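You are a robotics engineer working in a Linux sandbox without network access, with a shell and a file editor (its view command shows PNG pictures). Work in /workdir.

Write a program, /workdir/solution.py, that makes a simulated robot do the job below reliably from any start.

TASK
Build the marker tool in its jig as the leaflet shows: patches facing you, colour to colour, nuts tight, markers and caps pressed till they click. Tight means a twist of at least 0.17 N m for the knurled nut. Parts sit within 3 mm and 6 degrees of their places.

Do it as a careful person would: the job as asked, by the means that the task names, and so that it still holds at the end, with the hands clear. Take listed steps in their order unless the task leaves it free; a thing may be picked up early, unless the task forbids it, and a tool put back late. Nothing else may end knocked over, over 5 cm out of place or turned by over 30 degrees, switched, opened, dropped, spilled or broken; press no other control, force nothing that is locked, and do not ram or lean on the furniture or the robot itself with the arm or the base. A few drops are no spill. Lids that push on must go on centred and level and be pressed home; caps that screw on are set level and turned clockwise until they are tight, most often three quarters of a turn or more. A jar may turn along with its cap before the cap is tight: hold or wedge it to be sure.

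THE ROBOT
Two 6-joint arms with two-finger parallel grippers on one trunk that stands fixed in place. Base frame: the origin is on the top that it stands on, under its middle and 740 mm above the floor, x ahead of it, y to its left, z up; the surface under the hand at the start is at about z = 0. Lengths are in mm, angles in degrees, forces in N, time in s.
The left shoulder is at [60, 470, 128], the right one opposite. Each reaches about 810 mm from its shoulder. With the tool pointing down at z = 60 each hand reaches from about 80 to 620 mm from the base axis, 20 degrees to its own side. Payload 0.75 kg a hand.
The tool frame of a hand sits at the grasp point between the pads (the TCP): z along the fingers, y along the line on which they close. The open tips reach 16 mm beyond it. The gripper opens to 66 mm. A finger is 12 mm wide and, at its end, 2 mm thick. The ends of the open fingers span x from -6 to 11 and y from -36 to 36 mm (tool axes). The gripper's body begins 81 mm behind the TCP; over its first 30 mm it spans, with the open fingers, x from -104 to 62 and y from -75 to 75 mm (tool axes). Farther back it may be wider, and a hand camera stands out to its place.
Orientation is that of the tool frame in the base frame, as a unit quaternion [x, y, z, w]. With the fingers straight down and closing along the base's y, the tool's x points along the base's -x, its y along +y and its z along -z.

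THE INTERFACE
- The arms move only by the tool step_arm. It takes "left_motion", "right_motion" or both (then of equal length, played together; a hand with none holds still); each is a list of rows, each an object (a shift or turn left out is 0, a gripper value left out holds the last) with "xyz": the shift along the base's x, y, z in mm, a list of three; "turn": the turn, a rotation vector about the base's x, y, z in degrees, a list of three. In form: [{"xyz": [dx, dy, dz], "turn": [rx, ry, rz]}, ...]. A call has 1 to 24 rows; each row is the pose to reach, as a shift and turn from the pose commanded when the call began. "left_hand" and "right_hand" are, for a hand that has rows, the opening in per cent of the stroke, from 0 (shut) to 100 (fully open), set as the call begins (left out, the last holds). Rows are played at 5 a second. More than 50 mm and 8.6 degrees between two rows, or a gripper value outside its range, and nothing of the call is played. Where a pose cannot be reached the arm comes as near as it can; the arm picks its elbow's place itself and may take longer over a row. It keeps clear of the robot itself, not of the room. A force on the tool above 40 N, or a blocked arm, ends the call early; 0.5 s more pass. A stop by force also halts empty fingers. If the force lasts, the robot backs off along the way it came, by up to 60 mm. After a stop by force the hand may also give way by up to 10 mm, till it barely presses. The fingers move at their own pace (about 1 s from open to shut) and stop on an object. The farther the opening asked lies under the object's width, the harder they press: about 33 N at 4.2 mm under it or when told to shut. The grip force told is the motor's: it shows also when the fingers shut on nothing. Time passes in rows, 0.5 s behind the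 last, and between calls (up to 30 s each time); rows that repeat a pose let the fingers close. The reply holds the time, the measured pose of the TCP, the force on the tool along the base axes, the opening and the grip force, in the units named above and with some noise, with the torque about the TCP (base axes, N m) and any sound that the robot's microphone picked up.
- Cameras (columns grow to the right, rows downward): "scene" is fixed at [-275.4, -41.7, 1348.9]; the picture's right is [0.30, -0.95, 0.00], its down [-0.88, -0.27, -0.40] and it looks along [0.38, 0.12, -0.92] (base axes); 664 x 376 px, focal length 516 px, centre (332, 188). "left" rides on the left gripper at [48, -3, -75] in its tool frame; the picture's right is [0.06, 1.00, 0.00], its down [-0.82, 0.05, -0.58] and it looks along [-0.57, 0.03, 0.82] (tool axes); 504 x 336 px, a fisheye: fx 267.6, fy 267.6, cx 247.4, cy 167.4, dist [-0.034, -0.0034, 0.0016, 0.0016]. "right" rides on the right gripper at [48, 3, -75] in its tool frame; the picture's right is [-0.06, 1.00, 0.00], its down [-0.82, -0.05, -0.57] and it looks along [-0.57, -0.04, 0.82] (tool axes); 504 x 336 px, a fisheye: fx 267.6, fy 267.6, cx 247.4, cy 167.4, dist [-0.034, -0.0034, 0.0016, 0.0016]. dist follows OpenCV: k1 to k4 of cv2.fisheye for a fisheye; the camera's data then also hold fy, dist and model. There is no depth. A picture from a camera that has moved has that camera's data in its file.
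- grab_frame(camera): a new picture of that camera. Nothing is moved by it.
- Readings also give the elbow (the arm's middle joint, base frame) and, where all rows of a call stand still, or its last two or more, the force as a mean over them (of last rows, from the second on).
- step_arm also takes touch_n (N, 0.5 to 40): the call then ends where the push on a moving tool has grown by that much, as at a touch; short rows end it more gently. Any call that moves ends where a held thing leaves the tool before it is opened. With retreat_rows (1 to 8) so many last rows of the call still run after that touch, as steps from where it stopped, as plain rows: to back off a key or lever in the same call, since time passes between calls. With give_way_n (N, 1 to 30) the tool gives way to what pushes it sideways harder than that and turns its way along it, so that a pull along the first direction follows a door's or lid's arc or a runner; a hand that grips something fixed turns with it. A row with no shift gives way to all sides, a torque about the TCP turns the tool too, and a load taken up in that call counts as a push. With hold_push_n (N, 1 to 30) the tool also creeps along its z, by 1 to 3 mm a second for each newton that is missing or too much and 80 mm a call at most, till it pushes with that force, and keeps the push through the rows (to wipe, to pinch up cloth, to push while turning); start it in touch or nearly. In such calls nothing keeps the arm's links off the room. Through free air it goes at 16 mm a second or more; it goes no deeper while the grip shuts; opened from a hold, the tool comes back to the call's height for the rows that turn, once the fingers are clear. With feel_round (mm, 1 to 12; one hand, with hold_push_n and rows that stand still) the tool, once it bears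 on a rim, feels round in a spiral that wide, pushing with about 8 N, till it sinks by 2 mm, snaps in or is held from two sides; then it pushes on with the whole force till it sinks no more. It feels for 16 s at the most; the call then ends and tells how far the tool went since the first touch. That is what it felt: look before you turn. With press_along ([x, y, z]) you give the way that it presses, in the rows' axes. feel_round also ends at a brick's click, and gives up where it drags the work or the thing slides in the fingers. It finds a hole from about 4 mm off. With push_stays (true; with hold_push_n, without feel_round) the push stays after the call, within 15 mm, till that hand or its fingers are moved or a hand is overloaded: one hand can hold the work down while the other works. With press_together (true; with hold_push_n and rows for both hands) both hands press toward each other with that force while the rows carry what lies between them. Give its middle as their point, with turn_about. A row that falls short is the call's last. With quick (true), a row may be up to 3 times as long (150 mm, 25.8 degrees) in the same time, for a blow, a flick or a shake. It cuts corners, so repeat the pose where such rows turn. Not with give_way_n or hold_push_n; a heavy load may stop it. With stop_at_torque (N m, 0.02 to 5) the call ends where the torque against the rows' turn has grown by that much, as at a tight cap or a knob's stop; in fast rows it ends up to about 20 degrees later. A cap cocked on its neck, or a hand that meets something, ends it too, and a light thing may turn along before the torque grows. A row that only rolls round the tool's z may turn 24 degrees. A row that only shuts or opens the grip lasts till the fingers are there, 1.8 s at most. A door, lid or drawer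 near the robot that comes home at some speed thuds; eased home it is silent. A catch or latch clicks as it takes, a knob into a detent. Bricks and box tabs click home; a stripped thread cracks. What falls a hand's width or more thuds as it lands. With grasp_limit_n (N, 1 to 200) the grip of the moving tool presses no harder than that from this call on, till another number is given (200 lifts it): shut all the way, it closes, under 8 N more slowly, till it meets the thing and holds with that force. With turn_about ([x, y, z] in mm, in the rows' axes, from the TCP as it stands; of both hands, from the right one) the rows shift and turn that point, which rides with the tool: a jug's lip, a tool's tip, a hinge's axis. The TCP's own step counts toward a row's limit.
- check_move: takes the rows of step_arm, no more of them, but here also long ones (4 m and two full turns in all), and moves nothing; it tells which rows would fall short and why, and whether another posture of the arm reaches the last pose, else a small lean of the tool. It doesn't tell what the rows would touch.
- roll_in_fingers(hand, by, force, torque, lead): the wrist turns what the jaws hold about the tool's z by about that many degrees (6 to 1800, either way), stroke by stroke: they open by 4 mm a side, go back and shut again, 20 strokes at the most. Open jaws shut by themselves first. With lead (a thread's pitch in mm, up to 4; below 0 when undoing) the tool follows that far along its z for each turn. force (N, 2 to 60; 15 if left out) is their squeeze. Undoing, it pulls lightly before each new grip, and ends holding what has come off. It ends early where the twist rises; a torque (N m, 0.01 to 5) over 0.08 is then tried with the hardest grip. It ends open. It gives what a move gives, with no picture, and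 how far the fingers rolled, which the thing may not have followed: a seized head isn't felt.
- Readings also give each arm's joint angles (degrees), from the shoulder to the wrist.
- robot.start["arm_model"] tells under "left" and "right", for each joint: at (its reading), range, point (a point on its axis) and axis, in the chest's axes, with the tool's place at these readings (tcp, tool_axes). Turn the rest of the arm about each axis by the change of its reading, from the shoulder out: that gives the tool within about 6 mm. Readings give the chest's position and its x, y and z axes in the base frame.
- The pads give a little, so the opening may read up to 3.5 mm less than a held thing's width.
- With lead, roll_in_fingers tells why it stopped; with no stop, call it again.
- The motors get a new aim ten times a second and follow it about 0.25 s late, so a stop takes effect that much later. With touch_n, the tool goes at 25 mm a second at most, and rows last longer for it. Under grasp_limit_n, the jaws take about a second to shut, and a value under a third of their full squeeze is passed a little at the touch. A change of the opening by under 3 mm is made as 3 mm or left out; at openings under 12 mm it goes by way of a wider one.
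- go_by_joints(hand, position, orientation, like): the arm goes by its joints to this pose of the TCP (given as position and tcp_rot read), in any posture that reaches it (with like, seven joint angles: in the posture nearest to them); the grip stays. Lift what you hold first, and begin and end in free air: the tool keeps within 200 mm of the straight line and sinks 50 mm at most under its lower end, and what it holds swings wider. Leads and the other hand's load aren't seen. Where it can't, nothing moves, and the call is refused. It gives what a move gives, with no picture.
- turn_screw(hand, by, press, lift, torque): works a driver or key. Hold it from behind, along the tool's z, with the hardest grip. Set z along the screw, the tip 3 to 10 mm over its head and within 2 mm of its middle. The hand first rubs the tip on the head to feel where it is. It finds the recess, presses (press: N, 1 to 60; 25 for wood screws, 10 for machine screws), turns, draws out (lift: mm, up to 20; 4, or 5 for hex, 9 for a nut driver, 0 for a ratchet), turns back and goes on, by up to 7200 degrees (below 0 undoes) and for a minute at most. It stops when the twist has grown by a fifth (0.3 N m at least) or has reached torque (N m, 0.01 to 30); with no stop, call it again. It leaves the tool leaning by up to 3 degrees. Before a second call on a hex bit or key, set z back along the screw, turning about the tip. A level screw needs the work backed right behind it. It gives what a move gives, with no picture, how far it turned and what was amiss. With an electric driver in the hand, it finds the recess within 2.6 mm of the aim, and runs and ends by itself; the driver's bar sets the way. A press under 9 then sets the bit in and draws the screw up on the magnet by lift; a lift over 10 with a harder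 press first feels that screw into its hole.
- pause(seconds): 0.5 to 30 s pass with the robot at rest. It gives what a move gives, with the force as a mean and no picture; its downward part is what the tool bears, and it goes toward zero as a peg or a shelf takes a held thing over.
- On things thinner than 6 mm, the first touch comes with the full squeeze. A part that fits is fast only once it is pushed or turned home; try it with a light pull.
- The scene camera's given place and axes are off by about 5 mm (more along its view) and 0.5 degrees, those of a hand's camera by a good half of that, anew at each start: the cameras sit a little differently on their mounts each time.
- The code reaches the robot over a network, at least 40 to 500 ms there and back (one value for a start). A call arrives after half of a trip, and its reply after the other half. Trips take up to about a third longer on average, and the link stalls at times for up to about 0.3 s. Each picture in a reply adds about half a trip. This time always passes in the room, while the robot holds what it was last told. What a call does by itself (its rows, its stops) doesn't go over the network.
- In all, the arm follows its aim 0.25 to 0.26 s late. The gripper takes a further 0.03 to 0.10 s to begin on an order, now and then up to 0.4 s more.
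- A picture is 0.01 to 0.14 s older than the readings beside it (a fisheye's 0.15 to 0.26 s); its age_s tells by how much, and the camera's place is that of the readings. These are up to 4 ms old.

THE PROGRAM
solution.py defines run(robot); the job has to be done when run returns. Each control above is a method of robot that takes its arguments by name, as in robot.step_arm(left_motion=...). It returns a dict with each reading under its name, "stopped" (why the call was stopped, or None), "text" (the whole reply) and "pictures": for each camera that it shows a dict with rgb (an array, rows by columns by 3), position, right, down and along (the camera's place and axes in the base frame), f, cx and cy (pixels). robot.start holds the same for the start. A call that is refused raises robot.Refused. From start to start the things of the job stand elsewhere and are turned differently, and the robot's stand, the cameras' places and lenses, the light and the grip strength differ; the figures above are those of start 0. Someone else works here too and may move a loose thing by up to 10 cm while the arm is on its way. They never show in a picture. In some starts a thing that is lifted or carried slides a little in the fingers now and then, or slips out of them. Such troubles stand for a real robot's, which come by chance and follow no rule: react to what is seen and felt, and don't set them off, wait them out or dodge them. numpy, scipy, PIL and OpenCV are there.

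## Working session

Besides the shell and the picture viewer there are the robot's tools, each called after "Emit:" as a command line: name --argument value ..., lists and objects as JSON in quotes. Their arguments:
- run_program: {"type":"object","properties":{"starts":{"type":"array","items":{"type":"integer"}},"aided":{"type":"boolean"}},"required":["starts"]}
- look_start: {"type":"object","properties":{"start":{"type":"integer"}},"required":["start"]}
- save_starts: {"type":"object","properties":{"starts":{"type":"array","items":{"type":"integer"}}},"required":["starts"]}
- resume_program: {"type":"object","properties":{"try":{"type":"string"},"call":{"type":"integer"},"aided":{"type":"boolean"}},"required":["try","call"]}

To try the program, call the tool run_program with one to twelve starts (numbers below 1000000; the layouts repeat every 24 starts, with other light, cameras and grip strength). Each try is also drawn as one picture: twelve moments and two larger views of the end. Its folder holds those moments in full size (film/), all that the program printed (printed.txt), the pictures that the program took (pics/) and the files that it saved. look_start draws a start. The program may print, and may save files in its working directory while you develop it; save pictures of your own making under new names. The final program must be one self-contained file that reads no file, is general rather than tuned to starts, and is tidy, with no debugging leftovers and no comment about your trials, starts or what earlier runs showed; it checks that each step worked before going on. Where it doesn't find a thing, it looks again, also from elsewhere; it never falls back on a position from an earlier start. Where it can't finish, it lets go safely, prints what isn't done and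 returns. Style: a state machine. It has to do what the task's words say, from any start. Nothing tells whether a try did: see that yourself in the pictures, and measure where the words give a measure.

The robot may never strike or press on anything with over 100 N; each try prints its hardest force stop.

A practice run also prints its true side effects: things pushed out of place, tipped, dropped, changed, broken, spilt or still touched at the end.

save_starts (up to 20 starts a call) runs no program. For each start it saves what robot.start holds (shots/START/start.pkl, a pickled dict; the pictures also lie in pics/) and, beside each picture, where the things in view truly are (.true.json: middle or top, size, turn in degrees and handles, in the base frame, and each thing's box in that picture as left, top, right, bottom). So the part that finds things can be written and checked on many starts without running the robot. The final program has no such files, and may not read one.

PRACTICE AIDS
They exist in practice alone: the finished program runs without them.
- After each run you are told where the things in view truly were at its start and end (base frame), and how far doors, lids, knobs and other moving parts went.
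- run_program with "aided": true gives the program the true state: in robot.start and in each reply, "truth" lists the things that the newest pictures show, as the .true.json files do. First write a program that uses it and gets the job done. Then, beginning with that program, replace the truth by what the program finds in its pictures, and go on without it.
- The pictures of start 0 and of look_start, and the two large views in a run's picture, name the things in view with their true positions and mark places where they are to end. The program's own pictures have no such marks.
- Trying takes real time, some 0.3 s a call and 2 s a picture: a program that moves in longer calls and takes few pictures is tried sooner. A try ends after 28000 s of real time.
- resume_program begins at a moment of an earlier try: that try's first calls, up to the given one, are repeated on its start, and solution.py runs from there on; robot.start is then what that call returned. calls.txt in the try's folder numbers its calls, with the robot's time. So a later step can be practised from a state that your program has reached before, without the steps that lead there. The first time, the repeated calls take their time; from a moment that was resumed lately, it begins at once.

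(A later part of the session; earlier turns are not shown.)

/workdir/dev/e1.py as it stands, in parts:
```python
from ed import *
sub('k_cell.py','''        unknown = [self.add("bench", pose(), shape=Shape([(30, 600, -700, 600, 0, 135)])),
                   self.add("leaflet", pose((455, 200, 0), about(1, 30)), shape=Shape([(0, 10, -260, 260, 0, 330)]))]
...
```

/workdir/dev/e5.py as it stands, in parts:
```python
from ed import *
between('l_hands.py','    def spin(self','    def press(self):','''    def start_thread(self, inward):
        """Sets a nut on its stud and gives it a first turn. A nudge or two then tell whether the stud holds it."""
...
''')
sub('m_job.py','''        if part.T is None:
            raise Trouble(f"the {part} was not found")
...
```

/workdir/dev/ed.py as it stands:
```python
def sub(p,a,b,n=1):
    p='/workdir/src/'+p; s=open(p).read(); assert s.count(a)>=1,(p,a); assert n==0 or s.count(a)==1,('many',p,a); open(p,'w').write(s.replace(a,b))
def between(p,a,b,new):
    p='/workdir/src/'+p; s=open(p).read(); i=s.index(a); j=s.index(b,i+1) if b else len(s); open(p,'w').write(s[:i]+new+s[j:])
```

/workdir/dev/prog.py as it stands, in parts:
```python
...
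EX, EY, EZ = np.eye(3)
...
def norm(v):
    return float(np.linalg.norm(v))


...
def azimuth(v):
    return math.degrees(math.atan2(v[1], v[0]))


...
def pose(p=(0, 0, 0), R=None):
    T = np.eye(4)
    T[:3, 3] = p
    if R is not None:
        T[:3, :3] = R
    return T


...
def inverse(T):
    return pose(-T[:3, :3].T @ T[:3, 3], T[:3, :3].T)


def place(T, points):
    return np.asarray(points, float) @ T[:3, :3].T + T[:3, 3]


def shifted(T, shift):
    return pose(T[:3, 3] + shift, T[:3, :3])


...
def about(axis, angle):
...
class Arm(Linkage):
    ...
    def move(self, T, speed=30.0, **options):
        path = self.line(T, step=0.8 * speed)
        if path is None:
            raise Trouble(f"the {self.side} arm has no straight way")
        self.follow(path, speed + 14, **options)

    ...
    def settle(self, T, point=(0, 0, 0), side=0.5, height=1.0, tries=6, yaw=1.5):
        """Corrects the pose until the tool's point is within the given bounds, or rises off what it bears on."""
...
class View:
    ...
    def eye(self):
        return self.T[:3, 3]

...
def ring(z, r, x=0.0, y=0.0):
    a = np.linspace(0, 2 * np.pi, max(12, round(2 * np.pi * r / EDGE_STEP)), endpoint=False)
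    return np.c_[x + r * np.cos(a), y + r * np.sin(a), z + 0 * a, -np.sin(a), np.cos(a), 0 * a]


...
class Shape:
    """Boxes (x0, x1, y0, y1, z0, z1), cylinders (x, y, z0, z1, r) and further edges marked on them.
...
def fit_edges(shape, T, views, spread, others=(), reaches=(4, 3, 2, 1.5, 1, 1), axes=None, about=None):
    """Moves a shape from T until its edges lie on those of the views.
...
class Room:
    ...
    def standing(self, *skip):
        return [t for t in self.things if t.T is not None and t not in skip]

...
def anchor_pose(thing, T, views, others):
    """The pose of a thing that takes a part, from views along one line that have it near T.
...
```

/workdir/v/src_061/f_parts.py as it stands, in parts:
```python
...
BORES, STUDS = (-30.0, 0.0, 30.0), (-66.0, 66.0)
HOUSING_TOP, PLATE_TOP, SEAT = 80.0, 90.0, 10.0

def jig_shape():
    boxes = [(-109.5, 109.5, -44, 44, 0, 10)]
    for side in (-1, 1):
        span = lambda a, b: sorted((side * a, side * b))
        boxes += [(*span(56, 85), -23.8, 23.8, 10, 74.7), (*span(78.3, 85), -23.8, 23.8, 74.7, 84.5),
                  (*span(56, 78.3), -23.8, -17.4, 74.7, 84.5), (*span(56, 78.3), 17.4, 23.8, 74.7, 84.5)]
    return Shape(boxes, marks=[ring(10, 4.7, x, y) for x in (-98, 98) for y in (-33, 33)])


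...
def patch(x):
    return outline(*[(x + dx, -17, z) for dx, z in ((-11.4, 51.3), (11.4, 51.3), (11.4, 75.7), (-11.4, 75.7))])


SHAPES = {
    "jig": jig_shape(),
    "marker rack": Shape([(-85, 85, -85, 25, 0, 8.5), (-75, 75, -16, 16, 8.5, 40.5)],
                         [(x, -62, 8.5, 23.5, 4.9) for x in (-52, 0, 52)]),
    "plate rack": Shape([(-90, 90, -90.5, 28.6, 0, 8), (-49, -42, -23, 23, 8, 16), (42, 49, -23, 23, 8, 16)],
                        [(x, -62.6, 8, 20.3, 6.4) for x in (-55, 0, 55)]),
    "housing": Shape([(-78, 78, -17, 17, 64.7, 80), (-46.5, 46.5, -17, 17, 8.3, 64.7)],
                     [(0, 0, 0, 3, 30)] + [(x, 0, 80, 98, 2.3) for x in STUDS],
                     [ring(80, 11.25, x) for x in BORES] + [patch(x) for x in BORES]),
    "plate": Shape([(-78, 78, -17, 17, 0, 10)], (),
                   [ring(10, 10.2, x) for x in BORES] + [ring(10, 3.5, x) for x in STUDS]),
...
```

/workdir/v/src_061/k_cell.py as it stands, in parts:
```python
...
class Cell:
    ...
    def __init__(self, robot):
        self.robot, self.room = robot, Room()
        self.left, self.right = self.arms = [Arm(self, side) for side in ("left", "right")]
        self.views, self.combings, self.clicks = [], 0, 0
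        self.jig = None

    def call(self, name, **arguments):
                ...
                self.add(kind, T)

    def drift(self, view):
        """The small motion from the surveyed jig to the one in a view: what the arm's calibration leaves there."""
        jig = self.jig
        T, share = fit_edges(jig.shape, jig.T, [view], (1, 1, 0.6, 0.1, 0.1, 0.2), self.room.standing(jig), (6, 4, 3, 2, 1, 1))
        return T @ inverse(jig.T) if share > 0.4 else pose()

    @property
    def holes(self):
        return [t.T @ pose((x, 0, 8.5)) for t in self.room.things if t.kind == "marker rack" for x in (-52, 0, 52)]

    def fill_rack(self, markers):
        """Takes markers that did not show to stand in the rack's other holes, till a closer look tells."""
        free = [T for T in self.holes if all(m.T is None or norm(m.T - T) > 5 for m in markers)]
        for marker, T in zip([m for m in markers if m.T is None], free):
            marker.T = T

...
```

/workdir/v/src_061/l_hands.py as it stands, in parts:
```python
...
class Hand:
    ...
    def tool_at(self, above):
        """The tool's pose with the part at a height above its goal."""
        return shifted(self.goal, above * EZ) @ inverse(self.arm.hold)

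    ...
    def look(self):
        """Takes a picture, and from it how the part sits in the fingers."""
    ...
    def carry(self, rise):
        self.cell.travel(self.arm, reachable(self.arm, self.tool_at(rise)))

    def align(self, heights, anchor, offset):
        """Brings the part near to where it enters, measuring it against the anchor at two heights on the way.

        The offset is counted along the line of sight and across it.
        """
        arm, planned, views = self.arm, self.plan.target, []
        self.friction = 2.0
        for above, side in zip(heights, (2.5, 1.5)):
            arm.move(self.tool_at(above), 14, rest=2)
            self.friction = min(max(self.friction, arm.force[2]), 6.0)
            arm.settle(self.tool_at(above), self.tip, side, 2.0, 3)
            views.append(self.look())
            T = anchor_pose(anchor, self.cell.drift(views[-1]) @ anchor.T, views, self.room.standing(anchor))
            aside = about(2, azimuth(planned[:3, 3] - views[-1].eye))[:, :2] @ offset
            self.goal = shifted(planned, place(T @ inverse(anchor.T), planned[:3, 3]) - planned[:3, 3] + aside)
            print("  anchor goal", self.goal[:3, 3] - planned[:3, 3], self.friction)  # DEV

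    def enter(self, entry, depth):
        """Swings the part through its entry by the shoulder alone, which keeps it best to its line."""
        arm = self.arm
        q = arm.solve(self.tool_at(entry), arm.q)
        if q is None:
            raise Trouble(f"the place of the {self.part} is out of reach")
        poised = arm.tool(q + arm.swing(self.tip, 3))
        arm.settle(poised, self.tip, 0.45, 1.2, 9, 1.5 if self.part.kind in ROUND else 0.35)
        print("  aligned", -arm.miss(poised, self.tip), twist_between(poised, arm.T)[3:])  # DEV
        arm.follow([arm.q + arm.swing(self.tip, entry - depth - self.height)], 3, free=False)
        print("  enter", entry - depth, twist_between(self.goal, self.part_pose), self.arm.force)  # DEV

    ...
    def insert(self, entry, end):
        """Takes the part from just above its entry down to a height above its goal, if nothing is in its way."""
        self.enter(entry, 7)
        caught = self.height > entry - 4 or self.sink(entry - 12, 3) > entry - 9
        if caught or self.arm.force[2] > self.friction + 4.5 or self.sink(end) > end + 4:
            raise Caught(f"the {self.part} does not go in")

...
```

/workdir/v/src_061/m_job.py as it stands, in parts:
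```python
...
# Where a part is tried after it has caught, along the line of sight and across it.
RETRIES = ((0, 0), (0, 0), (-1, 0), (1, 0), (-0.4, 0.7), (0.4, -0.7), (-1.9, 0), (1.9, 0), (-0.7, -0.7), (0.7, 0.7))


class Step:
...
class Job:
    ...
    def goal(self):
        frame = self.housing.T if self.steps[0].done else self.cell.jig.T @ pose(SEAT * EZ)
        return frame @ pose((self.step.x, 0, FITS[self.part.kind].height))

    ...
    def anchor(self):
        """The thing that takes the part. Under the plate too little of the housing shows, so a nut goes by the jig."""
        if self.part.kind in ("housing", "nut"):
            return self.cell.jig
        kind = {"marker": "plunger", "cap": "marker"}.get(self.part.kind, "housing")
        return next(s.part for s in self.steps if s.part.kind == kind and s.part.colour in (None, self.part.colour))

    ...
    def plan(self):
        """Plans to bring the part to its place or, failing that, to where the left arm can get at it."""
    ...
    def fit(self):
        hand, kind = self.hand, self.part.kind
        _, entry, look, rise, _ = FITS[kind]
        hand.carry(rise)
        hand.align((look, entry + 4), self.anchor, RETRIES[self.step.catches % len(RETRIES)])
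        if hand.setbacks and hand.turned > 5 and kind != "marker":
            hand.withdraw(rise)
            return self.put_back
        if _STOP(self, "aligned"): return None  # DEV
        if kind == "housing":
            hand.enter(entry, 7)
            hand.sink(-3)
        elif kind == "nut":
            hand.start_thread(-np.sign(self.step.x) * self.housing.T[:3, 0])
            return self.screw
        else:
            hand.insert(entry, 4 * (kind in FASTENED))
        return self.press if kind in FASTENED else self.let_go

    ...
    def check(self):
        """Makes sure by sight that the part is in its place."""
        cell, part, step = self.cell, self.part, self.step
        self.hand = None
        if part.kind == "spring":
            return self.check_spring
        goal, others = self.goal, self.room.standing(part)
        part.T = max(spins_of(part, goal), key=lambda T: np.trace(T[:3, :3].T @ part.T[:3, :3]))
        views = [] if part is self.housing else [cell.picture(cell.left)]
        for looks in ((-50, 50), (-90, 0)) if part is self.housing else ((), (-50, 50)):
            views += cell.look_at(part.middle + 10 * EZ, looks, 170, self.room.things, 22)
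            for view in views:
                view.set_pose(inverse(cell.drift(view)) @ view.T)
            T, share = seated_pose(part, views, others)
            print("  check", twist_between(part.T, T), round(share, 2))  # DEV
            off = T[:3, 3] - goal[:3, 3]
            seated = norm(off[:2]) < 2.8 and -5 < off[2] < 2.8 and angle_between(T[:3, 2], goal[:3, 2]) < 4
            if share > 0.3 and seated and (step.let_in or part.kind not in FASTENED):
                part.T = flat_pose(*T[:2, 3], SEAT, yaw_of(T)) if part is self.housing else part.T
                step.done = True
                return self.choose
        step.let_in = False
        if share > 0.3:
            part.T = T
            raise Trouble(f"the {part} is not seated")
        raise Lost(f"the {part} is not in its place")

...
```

```bash
cd /workdir; python3 - <<'E'
import sys; sys.path.insert(0,'dev')
from ed import *
sub('f_parts.py','def jig_shape():\n','def jig_solids():\n')
sub('f_parts.py','''    return Shape(boxes, marks=[ring(10, 4.7, x, y) for x in (-98, 98) for y in (-33, 33)])
''','''    return boxes, [], [ring(10, 4.7, x, y) for x in (-98, 98) for y in (-33, 33)]


def housing_solids(z):
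    return ([(-78, 78, -17, 17, z + 64.7, z + 80), (-46.5, 46.5, -17, 17, z + 8.3, z + 64.7)],
            [(0, 0, z, z + 3, 30)] + [(x, 0, z + 80, z + 98, 2.3) for x in STUDS],
            [mark + z * np.eye(6)[2] for x in BORES for mark in (ring(80, 11.25, x), patch(x))])
''')
sub('f_parts.py','''    "jig": jig_shape(),
''','''    "jig": Shape(*jig_solids()),
    "loaded jig": Shape(*(a + b for a, b in zip(jig_solids(), housing_solids(SEAT)))),
''')
between('f_parts.py','''    "housing": Shape([''','''    "plate": Shape''','''    "housing": Shape(*housing_solids(0)),
''')
sub('k_cell.py','''        self.jig = None
''','''        self.jig, self.loaded = None, False
''')
between('k_cell.py','    def drift(self, view):','    @property\n    def holes','''    def drift(self, views):
        """The small motion from the surveyed jig to the one in some views: what the arm's calibration leaves there."""
        jig, shape = self.jig, SHAPES["loaded jig" if self.loaded else "jig"]
        others = [t for t in self.room.standing(jig) if not (self.loaded and t.kind == "housing")]
        fits = [fit_edges(shape, jig.T @ pose(along * EX), views, (1.5, 1.5, 1, 0.1, 0.1, 0.2), others)
                for along in (0, -2.5, 2.5, -5, 5)]
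        T, share = max(fits, key=lambda fit: fit[1] - 0.004 * norm(fit[0][:3, 3] - jig.T[:3, 3]) ** 2)
        print("  drift", T[:3, 3] - jig.T[:3, 3], round(share, 2))  # DEV
        return T @ inverse(jig.T) if share > 0.4 else pose()

''')
between('l_hands.py','    def align(self','    def enter(self','''    def align(self, stations, anchor, offset):
        """Brings the part near to where it enters, measuring it against the anchor at some shifts from its goal.

        The offset is counted along the line of sight and across it. Too little of the jig shows behind a marker.
        """
        arm, planned, views = self.arm, self.plan.target, []
        self.friction = 2.0
        for station in stations:
            arm.move(shifted(self.tool_at(0), station), 14, rest=2)
            self.friction = min(max(self.friction, arm.force[2]), 6.0)
            arm.settle(shifted(self.tool_at(0), station), self.tip, 1.5 if station is stations[-1] else 2.5, 2.0, 3)
            views.append(self.look())
            drift = pose() if anchor.kind == "marker" else self.cell.drift(views)
            T = anchor_pose(anchor, drift @ anchor.T, views, self.room.standing(anchor))
            aside = about(2, azimuth(planned[:3, 3] - views[-1].eye))[:, :2] @ offset
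            self.goal = shifted(planned, place(T @ inverse(anchor.T), planned[:3, 3]) - planned[:3, 3] + aside)
            print("  anchor goal", self.goal[:3, 3] - planned[:3, 3], self.friction)  # DEV

''')
sub('m_job.py','''        hand.carry(rise)
        hand.align((look, entry + 4), self.anchor, RETRIES[self.step.catches % len(RETRIES)])
''','''        stations = [look * EZ, (entry + 4) * EZ]
        if kind == "plate":  # it hides the housing from straight above
            stations.insert(0, look * EZ - 45 * self.housing.T[:3, 1])
        offset = np.subtract(RETRIES[self.step.catches % len(RETRIES)], (NEARER.get(kind, 0), 0))
        hand.carry(rise)
        hand.align(stations, self.anchor, offset)
''')
sub('m_job.py','''(-1.9, 0), (1.9, 0), (-0.7, -0.7), (0.7, 0.7))
''','''(-1.9, 0), (1.9, 0), (-0.7, -0.7), (0.7, 0.7))
NEARER = {"spring": 0.5, "plunger": 0.3}  # a bore's far rim shows best, and draws its fit that way
''')
sub('m_job.py','cell.drift(view))','cell.drift([view]))')
sub('m_job.py','''                step.done = True
                return self.choose
        step.let_in = False''','''                step.done = cell.loaded = True
                return self.choose
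        step.let_in = False''')
E
grep -n "drift" src/*.py
```

```text
src/k_cell.py:135:    def drift(self, views):
src/k_cell.py:142:        print("  drift", T[:3, 3] - jig.T[:3, 3], round(share, 2))  # DEV
src/l_hands.py:121:            drift = pose() if anchor.kind == "marker" else self.cell.drift(views)
src/l_hands.py:122:            T = anchor_pose(anchor, drift @ anchor.T, views, self.room.standing(anchor))
src/m_job.py:232:                view.set_pose(inverse(cell.drift([view])) @ view.T)
```

```bash
cd /workdir && wc -l src/*.py && cat src/l_hands.py
```

```text
   215 src/a_core.py
   198 src/b_arm.py
   189 src/c_view.py
   134 src/d_shapes.py
   107 src/e_fit.py
    54 src/f_parts.py
   150 src/g_room.py
   471 src/h_find.py
   216 src/i_grasp.py
   182 src/k_cell.py
   273 src/l_hands.py
   297 src/m_job.py
  2486 total


# ------------------------------------------------------------------ handling

STROKE = 160.0
# Twists in N m as they are read; the wrist's own friction takes about 0.06 of them.
SEATED, TIGHT, AMPLE = 0.16, 0.24, 0.28


class Lost(Trouble):
    """A part is not where it was thought to be."""


class Caught(Trouble):
    """A part has met the rim of its place."""


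class Hand:
    """One arm taking one part and bringing it somewhere, by a plan."""

    def __init__(self, cell, part, plan):
        self.cell, self.room, self.part, self.plan, self.arm = cell, cell.room, part, plan, plan.arm
        self.goal, self.taken, self.lifted, self.origin = plan.target, None, None, None
        self.setbacks = 0
        self.friction = 0.0  # the upward force that is read while the hand sinks freely
        self.least_sure = 0.25

    @property
    def holding(self):
        return self.arm.opening == 0 and -5 < self.arm.width - self.plan.grasp.width < 2.5

    @property
    def part_pose(self):
        return self.arm.T @ self.arm.hold

    @property
    def height(self):
        return self.part_pose[2, 3] - self.goal[2, 3]

    @property
    def turned(self):
        """How far the part has turned in the fingers since it was lifted."""
        return angle_between(self.lifted[:3, 2], self.arm.hold[:3, 2])

    @property
    def tip(self):
        """The point of the part that enters first, in the tool's frame."""
        return place(self.arm.hold, 65 * EZ * (self.part.kind == "housing"))

    def tool_at(self, above):
        """The tool's pose with the part at a height above its goal."""
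        return shifted(self.goal, above * EZ) @ inverse(self.arm.hold)

    def pick(self):
        arm, part, plan = self.arm, self.part, self.plan
        spin = inverse(part.T) @ plan.source
        tool = lambda: part.T @ spin @ inverse(plan.grasp.hold)
        self.cell.travel(arm, reachable(arm, backed(tool(), HOVER)), width=plan.opening)
        views = []
        for distance in (20, 0):
            views.append(self.cell.picture(arm))
            T, sure = refit(part, views, self.room.standing(part))
            print("  pick", part, twist_between(part.T, T), round(sure, 2))  # DEV
            if sure < 0.4:
                raise Lost(f"the {part} is not where it was")
            part.T = T
            if part.kind == "cap" and open_end_lead(part, views, self.room.standing(part)) < -0.1:
                part.T = end_for_end(part)
                raise Trouble(f"the {part} lies the other way round")
            arm.move(backed(tool(), distance), 14, rest=2)
        arm.settle(tool(), side=0.9, height=0.9, tries=4)
        arm.grip(0, 5, grasp_limit_n=200)
        hold = inverse(arm.T) @ part.T @ spin
        print("  grip", arm.width, twist_between(plan.grasp.hold, hold))  # DEV
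        if not self.holding:
            raise Lost(f"the {part} is not between the fingers")
        self.taken = self.lifted = shifted(hold, -place(hold, self.plan.grasp.point)[1] * EY)
        arm.load, arm.hold, self.origin = part, self.taken, arm.T

    def lift(self):
        self.arm.move(shifted(self.arm.T, GRIPS[self.part.kind][3] * EZ), 12, rest=2)
        self.look()
        self.lifted = self.arm.hold

    def resume(self):
        """Takes a part that was gripped in its place as fitted, however it is turned about its axis."""
        R = self.part_pose[:3, :3]
        self.goal = pose(self.goal[:3, 3], turn_onto(R[:, 2], self.goal[:3, 2]) @ R)

    def look(self):
        """Takes a picture, and from it how the part sits in the fingers."""
        arm, part = self.arm, self.part
        view = self.cell.picture(arm)
        if not self.holding:
            raise Lost(f"the {part} has left the fingers")
        hold, sure = held_part(view, part, self.taken, self.plan.grasp.point)
        print("  hold", twist_between(self.taken, hold), round(sure, 2), arm.width)  # DEV
        if sure > self.least_sure:
            arm.hold = hold
            if part.kind == "spring":  # it shows far better against some grounds than others
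                self.least_sure = max(self.least_sure, 0.8 * sure)
            elif norm(twist_between(self.taken, hold)) > 3.5:
                self.taken = hold
        return view

    def carry(self, rise):
        self.cell.travel(self.arm, reachable(self.arm, self.tool_at(rise)))

    def align(self, stations, anchor, offset):
        """Brings the part near to where it enters, measuring it against the anchor at some shifts from its goal.

        The offset is counted along the line of sight and across it. Too little of the jig shows behind a marker.
        """
        arm, planned, views = self.arm, self.plan.target, []
        self.friction = 2.0
        for station in stations:
            arm.move(shifted(self.tool_at(0), station), 14, rest=2)
            self.friction = min(max(self.friction, arm.force[2]), 6.0)
            arm.settle(shifted(self.tool_at(0), station), self.tip, 1.5 if station is stations[-1] else 2.5, 2.0, 3)
            views.append(self.look())
            drift = pose() if anchor.kind == "marker" else self.cell.drift(views)
            T = anchor_pose(anchor, drift @ anchor.T, views, self.room.standing(anchor))
            aside = about(2, azimuth(planned[:3, 3] - views[-1].eye))[:, :2] @ offset
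            self.goal = shifted(planned, place(T @ inverse(anchor.T), planned[:3, 3]) - planned[:3, 3] + aside)
            print("  anchor goal", self.goal[:3, 3] - planned[:3, 3], self.friction)  # DEV

    def enter(self, entry, depth):
        """Swings the part through its entry by the shoulder alone, which keeps it best to its line."""
        arm = self.arm
        q = arm.solve(self.tool_at(entry), arm.q)
        if q is None:
            raise Trouble(f"the place of the {self.part} is out of reach")
        poised = arm.tool(q + arm.swing(self.tip, 3))
        arm.settle(poised, self.tip, 0.45, 1.2, 9, 1.5 if self.part.kind in ROUND else 0.35)
        print("  aligned", -arm.miss(poised, self.tip), twist_between(poised, arm.T)[3:])  # DEV
        arm.follow([arm.q + arm.swing(self.tip, entry - depth - self.height)], 3, free=False)
        print("  enter", entry - depth, twist_between(self.goal, self.part_pose), self.arm.force)  # DEV

    def sink(self, above, speed=4.0):
        """Lowers the part toward a height above its goal. Returns the height that it gets to."""
        self.arm.move(self.tool_at(above), speed, free=False)
        print("  sink", above, twist_between(self.goal, self.part_pose), self.arm.force)  # DEV
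        if not self.holding:
            raise Lost(f"the {self.part} has left the fingers")
        return self.height

    def insert(self, entry, end):
        """Takes the part from just above its entry down to a height above its goal, if nothing is in its way."""
        self.enter(entry, 7)
        caught = self.height > entry - 4 or self.sink(entry - 12, 3) > entry - 9
        if caught or self.arm.force[2] > self.friction + 4.5 or self.sink(end) > end + 4:
            raise Caught(f"the {self.part} does not go in")

    def spin(self, above, first, last):
        """Turns the part clockwise about its own axis, from one angle to another, at a height above its goal."""
        turns = np.linspace(first, last, math.ceil(abs(last - first) / 7) + 1)
        path = [reachable(self.arm, twisted(self.tool_at(above), -a * np.eye(6)[5], self.goal[:3, 3])) for a in turns]
        self.arm.follow([q for q in path if q is not None], free=False)

    def start_thread(self, inward):
        """Sets a nut on its stud and gives it a first turn. A nudge or two then tell whether the stud holds it."""
        arm = self.arm
        self.enter(8, 4)
        forth, back = min(arm.q[5] + STROKE, 150), arm.q[5] - STROKE
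        self.spin(4.5, 0, forth)
        before, gone = arm.T, 0.0
        for reach in (4.5, 8.0):
            arm.move(shifted(before, reach * inward + 0.5 * EZ), 3, rest=2, free=False)
            print("  nudge", round(-arm.miss(before) @ inward, 2), self.part_pose[:3, 3] - self.goal[:3, 3], arm.force)  # DEV
            was, gone = gone, -arm.miss(before) @ inward
            if gone - was < 1.55:
                arm.move(shifted(before, max(was - 1.5, 0) * inward), 3, free=False)
                return
        self.spin(7.5, forth, back)  # so that a thread that has taken after all does not lift the housing
        raise Caught("the nut does not go onto its stud")

    def press(self):
        """Presses the part straight down, harder and harder, till it clicks. Returns whether it did."""
        arm, before = self.arm, self.cell.clicks
        self.sink(-1, 3)
        touch = arm.aim_q
        for force in (10, 16, 22, 27, 32):
            if self.cell.clicks > before or arm.force[2] > 32:
                break
            aims = arm.subdivide([touch + arm.bend(-force * EZ, self.part_pose[:3, 3])], 3)
            stopped = arm.play(aims + aims[-1:] * 2)["stopped"]
            print("  press", force, twist_between(self.goal, self.part_pose), arm.force, stopped)  # DEV
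            if stopped:
                raise Trouble(f"pressing the {self.part} was stopped: {stopped}")
        arm.play(arm.subdivide([touch], 6))
        return self.cell.clicks > before

    def roll(self, q6, step, **options):
        """Turns the last joint alone, by a step a row."""
        first = self.arm.aim_q
        angles = np.linspace(first[5], q6, math.ceil(abs(q6 - first[5]) / step) + 2)[1:]
        reply = self.arm.play([np.r_[first[:5], angle] for angle in (*angles, q6)], **options)
        if options: print("  roll", round(self.arm.q[5]), self.arm.force, self.arm.torque, (reply["stopped"] or "")[:70])  # DEV
        return reply

    def regrip(self, q6, force):
        """Lets go of a nut on its stud, looks where it is and takes it again with the wrist turned back."""
        arm, nut = self.arm, self.part
        arm.grip(34, 3)
        nut.T, share = fit_edges(nut.shape, nut.T, [self.cell.picture(arm)], (0.7, 0.7, 2, 1, 1, 1), reaches=(6, 4, 3, 2, 1.5, 1))
        print("  nut", twist_between(self.goal, nut.T), round(share, 2), arm.T[:3, 3] - nut.T[:3, 3])  # DEV
        nut.T = shifted(self.goal, np.clip(nut.T[2, 3] - self.goal[2, 3], 0, 6) * EZ)
        self.roll(q6, 22)
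        arm.settle(pose(nut.T[:3, 3] + self.plan.grasp.hold[2, 3] * EZ, arm.T[:3, :3]), side=1, height=1.2, tries=3)
        arm.grip(0, 3, grasp_limit_n=force)
        if not self.holding:
            raise Lost("the nut is not on its stud")

    def screw(self):
        """Spins a nut down its stud, stroke by stroke, and tightens it on its seat."""
        self.arm.load, borne = None, 0.0
        for _ in range(14):
            if borne < SEATED:
                self.regrip(STROKE, 15)
            if borne > SEATED or self.roll(-STROKE, 20, stop_at_torque=0.15)["stopped"]:
                borne = self.tighten()
            if borne > TIGHT:
                return
        raise Trouble("the nut does not get tight")

    def tighten(self):
        """Turns the nut slowly with a firm grip, past a rib of its knurl at most. Returns the twist that it bore."""
        arm, twists, borne = self.arm, [0.0, 0.0], 0.0
        self.regrip(60, 200)
        for _ in range(17):
            self.roll(arm.aim_q[5] - 3, 3)
            twists.append(arm.torque[2])
            borne = max(borne, np.mean(twists[-3:]))
            if borne > AMPLE or borne > TIGHT and twists[-1] < SEATED:
                break
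        print("  tighten", np.array(twists[2:]), round(borne, 2))  # DEV
        self.roll(arm.q[5], 3)
        return borne

    def set_down(self):
        self.carry(50)
        self.arm.move(self.tool_at(12), 14, rest=2)
        self.look()
        self.arm.settle(self.tool_at(5), side=2, height=1.5, tries=2)
        self.sink(-0.3, 3)
        self.release()

    def put_back(self):
        """Sets the part down with the hand turned as it took it, and no lower."""
        T, rims = self.origin @ self.arm.hold, self.part.shape.rims
        sunk = place(self.plan.source, rims)[:, 2].min() - place(T, rims)[:, 2].min()
        self.goal, self.plan.release = shifted(T, max(sunk, 0) * EZ), self.plan.opening
        self.set_down()

    def release(self):
        arm = self.arm
        arm.grip(None, 2)
        arm.load = None
        arm.grip(self.plan.release, 4, grasp_limit_n=200)
        arm.move(backed(arm.T, HOVER), 12, rest=2)

    def withdraw(self, rise):
        """Takes the hand out of a tight place, with the part if it still holds it. Returns whether it does."""
        arm = self.arm
        arm.grip(None, 2)
        if not self.holding:
            arm.load = None
        if arm.load is None and arm.opening == 0 and arm.width > 2:
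            arm.grip(arm.width + 10, 4, grasp_limit_n=200)
        T = backed(arm.T, HOVER) if arm.load is None else shifted(arm.T, np.clip(rise - self.height, 0, 70) * EZ)
        if self.room.clearance(arm, arm.q, arm.width) < 15 and arm.line(T) is not None:
            arm.move(T, 10, rest=2)
        return arm.load is not None
```

```bash
cd /workdir && cat src/m_job.py
```

```text
# ------------------------------------------------------------------- the job

# For each kind: its height in the housing when let go; how far above that it enters, is first looked at and is
# carried; and how often it is tried in one grip.
Fit = collections.namedtuple("Fit", "height entry look rise tries")
FITS = {"housing": Fit(0, 10, 26, 90, 6), "spring": Fit(64.5, 15.5, 31.5, 45, 1), "plunger": Fit(46.5, 33.5, 49.5, 65, 4),
        "plate": Fit(80, 18, 34, 50, 6), "nut": Fit(90, 8, 24, 40, 4), "marker": Fit(56, 40, 56, 65, math.inf),
        "cap": Fit(142, 20, 46, 60, 4)}
FASTENED = ("nut", "marker", "cap")
MOST_TROUBLES = 9
# Where a part is tried after it has caught, along the line of sight and across it.
RETRIES = ((0, 0), (0, 0), (-1, 0), (1, 0), (-0.4, 0.7), (0.4, -0.7), (-1.9, 0), (1.9, 0), (-0.7, -0.7), (0.7, 0.7))
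NEARER = {"spring": 0.5, "plunger": 0.3}  # a bore's far rim shows best, and draws its fit that way


class Step:
    """A part, and where along the housing it belongs."""

    def __init__(self, part, x=0.0):
        self.part, self.x = part, x
        self.done = self.let_in = self.lost = False
        self.troubles = self.catches = self.put_off = 0
        self.blanks = []


class Job:
    """The state machine. Each state is a method that returns the next one."""

    def __init__(self, robot):
        self.cell = cell = Cell(robot)
        self.room = cell.room
        coloured = lambda kind: [Step(cell.add(kind, None, colour), x) for colour, x in zip(COLOURS, BORES)][::-1]
        self.steps = ([Step(cell.add("housing", None))] + [Step(cell.add("spring", None), x) for x in BORES]
                      + coloured("plunger") + [Step(cell.add("plate", None))]
                      + [Step(cell.add("nut", None), x) for x in STUDS] + coloured("marker") + coloured("cap"))
        self.step, self.housing = self.steps[0], self.steps[0].part
        self.hand = self.trouble = None
        self.aside = False

    def run(self):
        state = self.survey
        for _ in range(60 * len(self.steps)):
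            try:
                state = state()
            except (Trouble, self.cell.robot.Refused) as trouble:
                print(f"trouble: {trouble}")
                self.trouble, state = trouble, self.recover
            if state is None:
                break
        undone = [str(step.part) for step in self.steps if not step.done]
        print("not done: " + ", ".join(undone) if undone else "the marker tool is built")

    @property
    def part(self):
        return self.step.part

    @property
    def goal(self):
        frame = self.housing.T if self.steps[0].done else self.cell.jig.T @ pose(SEAT * EZ)
        return frame @ pose((self.step.x, 0, FITS[self.part.kind].height))

    @property
    def anchor(self):
        """The thing that takes the part. Under the plate too little of the housing shows, so a nut goes by the jig."""
        if self.part.kind in ("housing", "nut"):
            return self.cell.jig
        kind = {"marker": "plunger", "cap": "marker"}.get(self.part.kind, "housing")
        return next(s.part for s in self.steps if s.part.kind == kind and s.part.colour in (None, self.part.colour))

    def survey(self):
        parts = [step.part for step in self.steps]
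        self.cell.survey()
        self.cell.detect(parts, self.cell.views)
        print([str(s.part) for s in self.steps if s.part.T is None])  # DEV
        self.cell.fill_rack([part for part in parts if part.kind == "marker"])
        return self.choose

    def choose(self):
        self.hand = None
        _keep(self.cell.robot, self, str(self.step and self.step.part))  # DEV
        pending = [step for step in self.steps if not step.done]
        if not pending:
            return self.finish
        pending.sort(key=lambda step: (list(FITS).index(step.part.kind), step.put_off))
        unseen = [step for step in pending if step.part.T is None and step.troubles < 2]
        in_the_way = [step for step in pending[1:] if pending[0].part is self.housing and self.on_jig(step.part)]
        self.step = (unseen + in_the_way + pending)[0]
        self.aside = self.step is not pending[0]
        if _STOP(self): return None  # DEV
        return self.search if self.step.lost or self.part.T is None else self.inspect

    def is_at_goal(self, aside, above):
        """Whether the part stands within some way of its place's axis, and no more than some way above it."""
        off = self.part.T[:3, 3] - self.goal[:3, 3]
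        return not self.aside and norm(off[:2]) < aside and -10 < off[2] < above and not is_lying(self.part.T)

    def on_jig(self, part):
        return part.T is not None and np.all(np.abs(place(inverse(self.cell.jig.T), part.middle)[:2]) < (105, 50))

    def search(self):
        """Looks for the part round where it was last seen, then all over the bench for all that is missing."""
        cell, part, step = self.cell, self.part, self.step
        if part.T is not None:
            x, y, _ = point = part.middle * (1, 1, 0)
            out = azimuth(point - cell.arm_for(point).shoulder)
            views = cell.look_at(point, out + np.array([-80, -25, 25, 80]), 230, self.room.things)
            cell.detect([part], views, (x - 140, x + 140, y - 140, y + 140), step.blanks)
        if part.T is None:
            missing = [s.part for s in self.steps if not s.done and s.part.T is None]
            cell.detect(missing, cell.comb(), blanks=step.blanks)
        if part.T is None:
            step.troubles += 1
            raise Trouble(f"the {part} was not found")
        print("  found", part, part.middle)  # DEV
        step.lost = False
        return self.choose

    def inspect(self):
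        """Looks closely at a spring, which shows faintly, and at the ends of a part that lies."""
        part = self.part
        if part.kind == "spring":
            point = np.r_[part.middle[:2], support(self.room.standing(), part.middle[:2])]
            out = azimuth(point - self.cell.arm_for(point).shoulder)
            views = self.cell.look_at(part.middle, (out - 50, out + 50), skip=[part], slant=22)
            found, sure = best_reading(views, ("spring",), None, self.room.standing(part), point)
            print("  inspect", part, found.middle, is_lying(found.T), len(views), round(sure, 2))  # DEV
            if sure < 0.4:
                self.step.blanks.append(part.middle)
                raise Lost("there is no spring where one was thought to be")
            part.T = found.T
        elif is_lying(part.T):
            views = [view for z, look in ((0, 0), (2 * part.shape.middle[2], 180)) for view in
                     self.cell.look_at(place(part.T, z * EZ), [azimuth(part.axis) + look], skip=[part], slant=22)]
            T, sure = refit(part, views, self.room.standing(part))
            if sure < 0.4:
                raise Lost(f"the {part} is not where it was")
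            part.T = T
            print("  inspect", part, len(views), round(sure, 2), open_end_lead(part, views, self.room.standing(part)))  # DEV
            if part.kind != "marker" and open_end_lead(part, views, self.room.standing(part)) < 0:
                part.T = end_for_end(part)
        return self.plan

    def plan(self):
        """Plans to bring the part to its place or, failing that, to where the left arm can get at it."""
        cell, part, rise = self.cell, self.part, FITS[self.part.kind].rise
        self.room.cramped = False
        plan = None if self.aside else plan_fit(self.room, cell.left, part, self.goal, rise)
        peers = [step for step in self.steps if step.part.kind == part.kind and not step.done]
        if plan is None and part.kind == "marker" and not self.aside and self.step.put_off < len(peers) - 1:
            self.step.put_off += 1
            return self.choose
        self.aside = plan is None
        arms = sorted(cell.arms, key=lambda arm: norm(part.middle - arm.shoulder))
        for self.room.cramped, tilt, arm in itertools.product((False, True), resting_tilts(part), arms):
            plan = plan or plan_aside(self.room, arm, cell.left, part, self.goal, rise, tilt)
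        if plan is None:
            self.step.put_off += 1
            raise Trouble(f"there is no way to take the {part}")
        print(part, plan.arm.side, "aside" * self.aside, "cost %.1f lean %.0f" % (plan.cost, angle_between(plan.grasp.hold[:3, 2], -EZ)), plan.opening, plan.release)  # DEV
        self.hand = Hand(cell, part, plan)
        return self.pick

    def pick(self):
        self.hand.pick()
        if self.part.kind in FASTENED and self.is_at_goal(3, 7):
            self.hand.resume()
            return self.screw if self.part.kind == "nut" else self.press
        self.hand.lift()
        return self.set_aside if self.aside else self.fit

    def set_aside(self):
        self.hand.set_down()
        return self.choose

    def put_back(self):
        """A part may turn in the fingers where it catches, so in time it is taken anew."""
        self.hand.put_back()
        return self.choose

    def fit(self):
        hand, kind = self.hand, self.part.kind
        _, entry, look, rise, _ = FITS[kind]
        stations = [look * EZ, (entry + 4) * EZ]
        if kind == "plate":  # it hides the housing from straight above
            stations.insert(0, look * EZ - 45 * self.housing.T[:3, 1])
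        offset = np.subtract(RETRIES[self.step.catches % len(RETRIES)], (NEARER.get(kind, 0), 0))
        hand.carry(rise)
        hand.align(stations, self.anchor, offset)
        if hand.setbacks and hand.turned > 5 and kind != "marker":
            hand.withdraw(rise)
            return self.put_back
        if _STOP(self, "aligned"): return None  # DEV
        if kind == "housing":
            hand.enter(entry, 7)
            hand.sink(-3)
        elif kind == "nut":
            hand.start_thread(-np.sign(self.step.x) * self.housing.T[:3, 0])
            return self.screw
        else:
            hand.insert(entry, 4 * (kind in FASTENED))
        return self.press if kind in FASTENED else self.let_go

    def press(self):
        if not self.hand.press():
            self.hand.release()
            raise Trouble(f"the {self.part} did not click")
        return self.let_go

    def screw(self):
        self.hand.screw()
        return self.let_go

    def let_go(self):
        self.step.let_in = True
        self.hand.release()
        return self.check

    def check(self):
        """Makes sure by sight that the part is in its place."""
        cell, part, step = self.cell, self.part, self.step
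        self.hand = None
        if part.kind == "spring":
            return self.check_spring
        goal, others = self.goal, self.room.standing(part)
        part.T = max(spins_of(part, goal), key=lambda T: np.trace(T[:3, :3].T @ part.T[:3, :3]))
        views = [] if part is self.housing else [cell.picture(cell.left)]
        for looks in ((-50, 50), (-90, 0)) if part is self.housing else ((), (-50, 50)):
            views += cell.look_at(part.middle + 10 * EZ, looks, 170, self.room.things, 22)
            for view in views:
                view.set_pose(inverse(cell.drift([view])) @ view.T)
            T, share = seated_pose(part, views, others)
            print("  check", twist_between(part.T, T), round(share, 2))  # DEV
            off = T[:3, 3] - goal[:3, 3]
            seated = norm(off[:2]) < 2.8 and -5 < off[2] < 2.8 and angle_between(T[:3, 2], goal[:3, 2]) < 4
            if share > 0.3 and seated and (step.let_in or part.kind not in FASTENED):
                part.T = flat_pose(*T[:2, 3], SEAT, yaw_of(T)) if part is self.housing else part.T
                step.done = cell.loaded = True
                return self.choose
        step.let_in = False
        if share > 0.3:
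            part.T = T
            raise Trouble(f"the {part} is not seated")
        raise Lost(f"the {part} is not in its place")

    def check_spring(self):
        """Looks for the wire in the bore. In deep shade none shows; then it must have been let go inside."""
        cell, mouth = self.cell, self.housing.T @ pose((self.step.x, 0, HOUSING_TOP))
        seen = glints_in(mouth, cell.picture(cell.left))
        for look in (-60, 10, 80):
            seen = seen or any(glints_in(mouth, view) for view in cell.look_at(mouth[:3, 3], [look], 150, self.room.things, -12))
        print("  glints", seen)  # DEV
        if not seen and not self.step.let_in:
            raise Lost("the spring is not in its bore")
        self.part.T, self.step.done = None, True
        return self.choose

    def recover(self):
        """Gets the hand clear, and goes on from what it holds."""
        step, hand, caught = self.step, self.hand, isinstance(self.trouble, Caught)
        step.catches += caught
        step.troubles += not caught or step.catches > len(RETRIES)
        if step.troubles > MOST_TROUBLES:
            return {1: self.give_up, 2: self.give_up, 3: self.finish}.get(step.troubles - MOST_TROUBLES)
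        if self.cell.jig is None:
            return self.survey
        taken = hand is not None and hand.taken is not None
        if hand is not None and not taken:
            self.room.shunned.append(hand.plan.source @ inverse(hand.plan.grasp.hold))
        if hand is not None and hand.withdraw(FITS[self.part.kind].rise):
            hand.setbacks += 1 if caught else 2
            if hand.setbacks >= FITS[self.part.kind].tries:
                return self.put_back
            return self.set_aside if self.aside else self.fit
        if taken and self.is_at_goal(30, 90):
            return self.check
        step.lost = taken or isinstance(self.trouble, Lost)
        if step.lost and self.part.T is not None:
            self.part.T = shifted(self.part.T, (10 - place(self.part.T, self.part.shape.rims)[:, 2].min()) * EZ)
        return self.choose

    def give_up(self):
        """Puts back a part that is still in the hand."""
        hand = self.hand
        if hand is not None and hand.withdraw(FITS[self.part.kind].rise):
            hand.put_back()
        return self.finish

    def finish(self):
        for arm in self.cell.arms:
            self.cell.park(arm)
        return None


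def run(robot):
    Job(robot).run()
```

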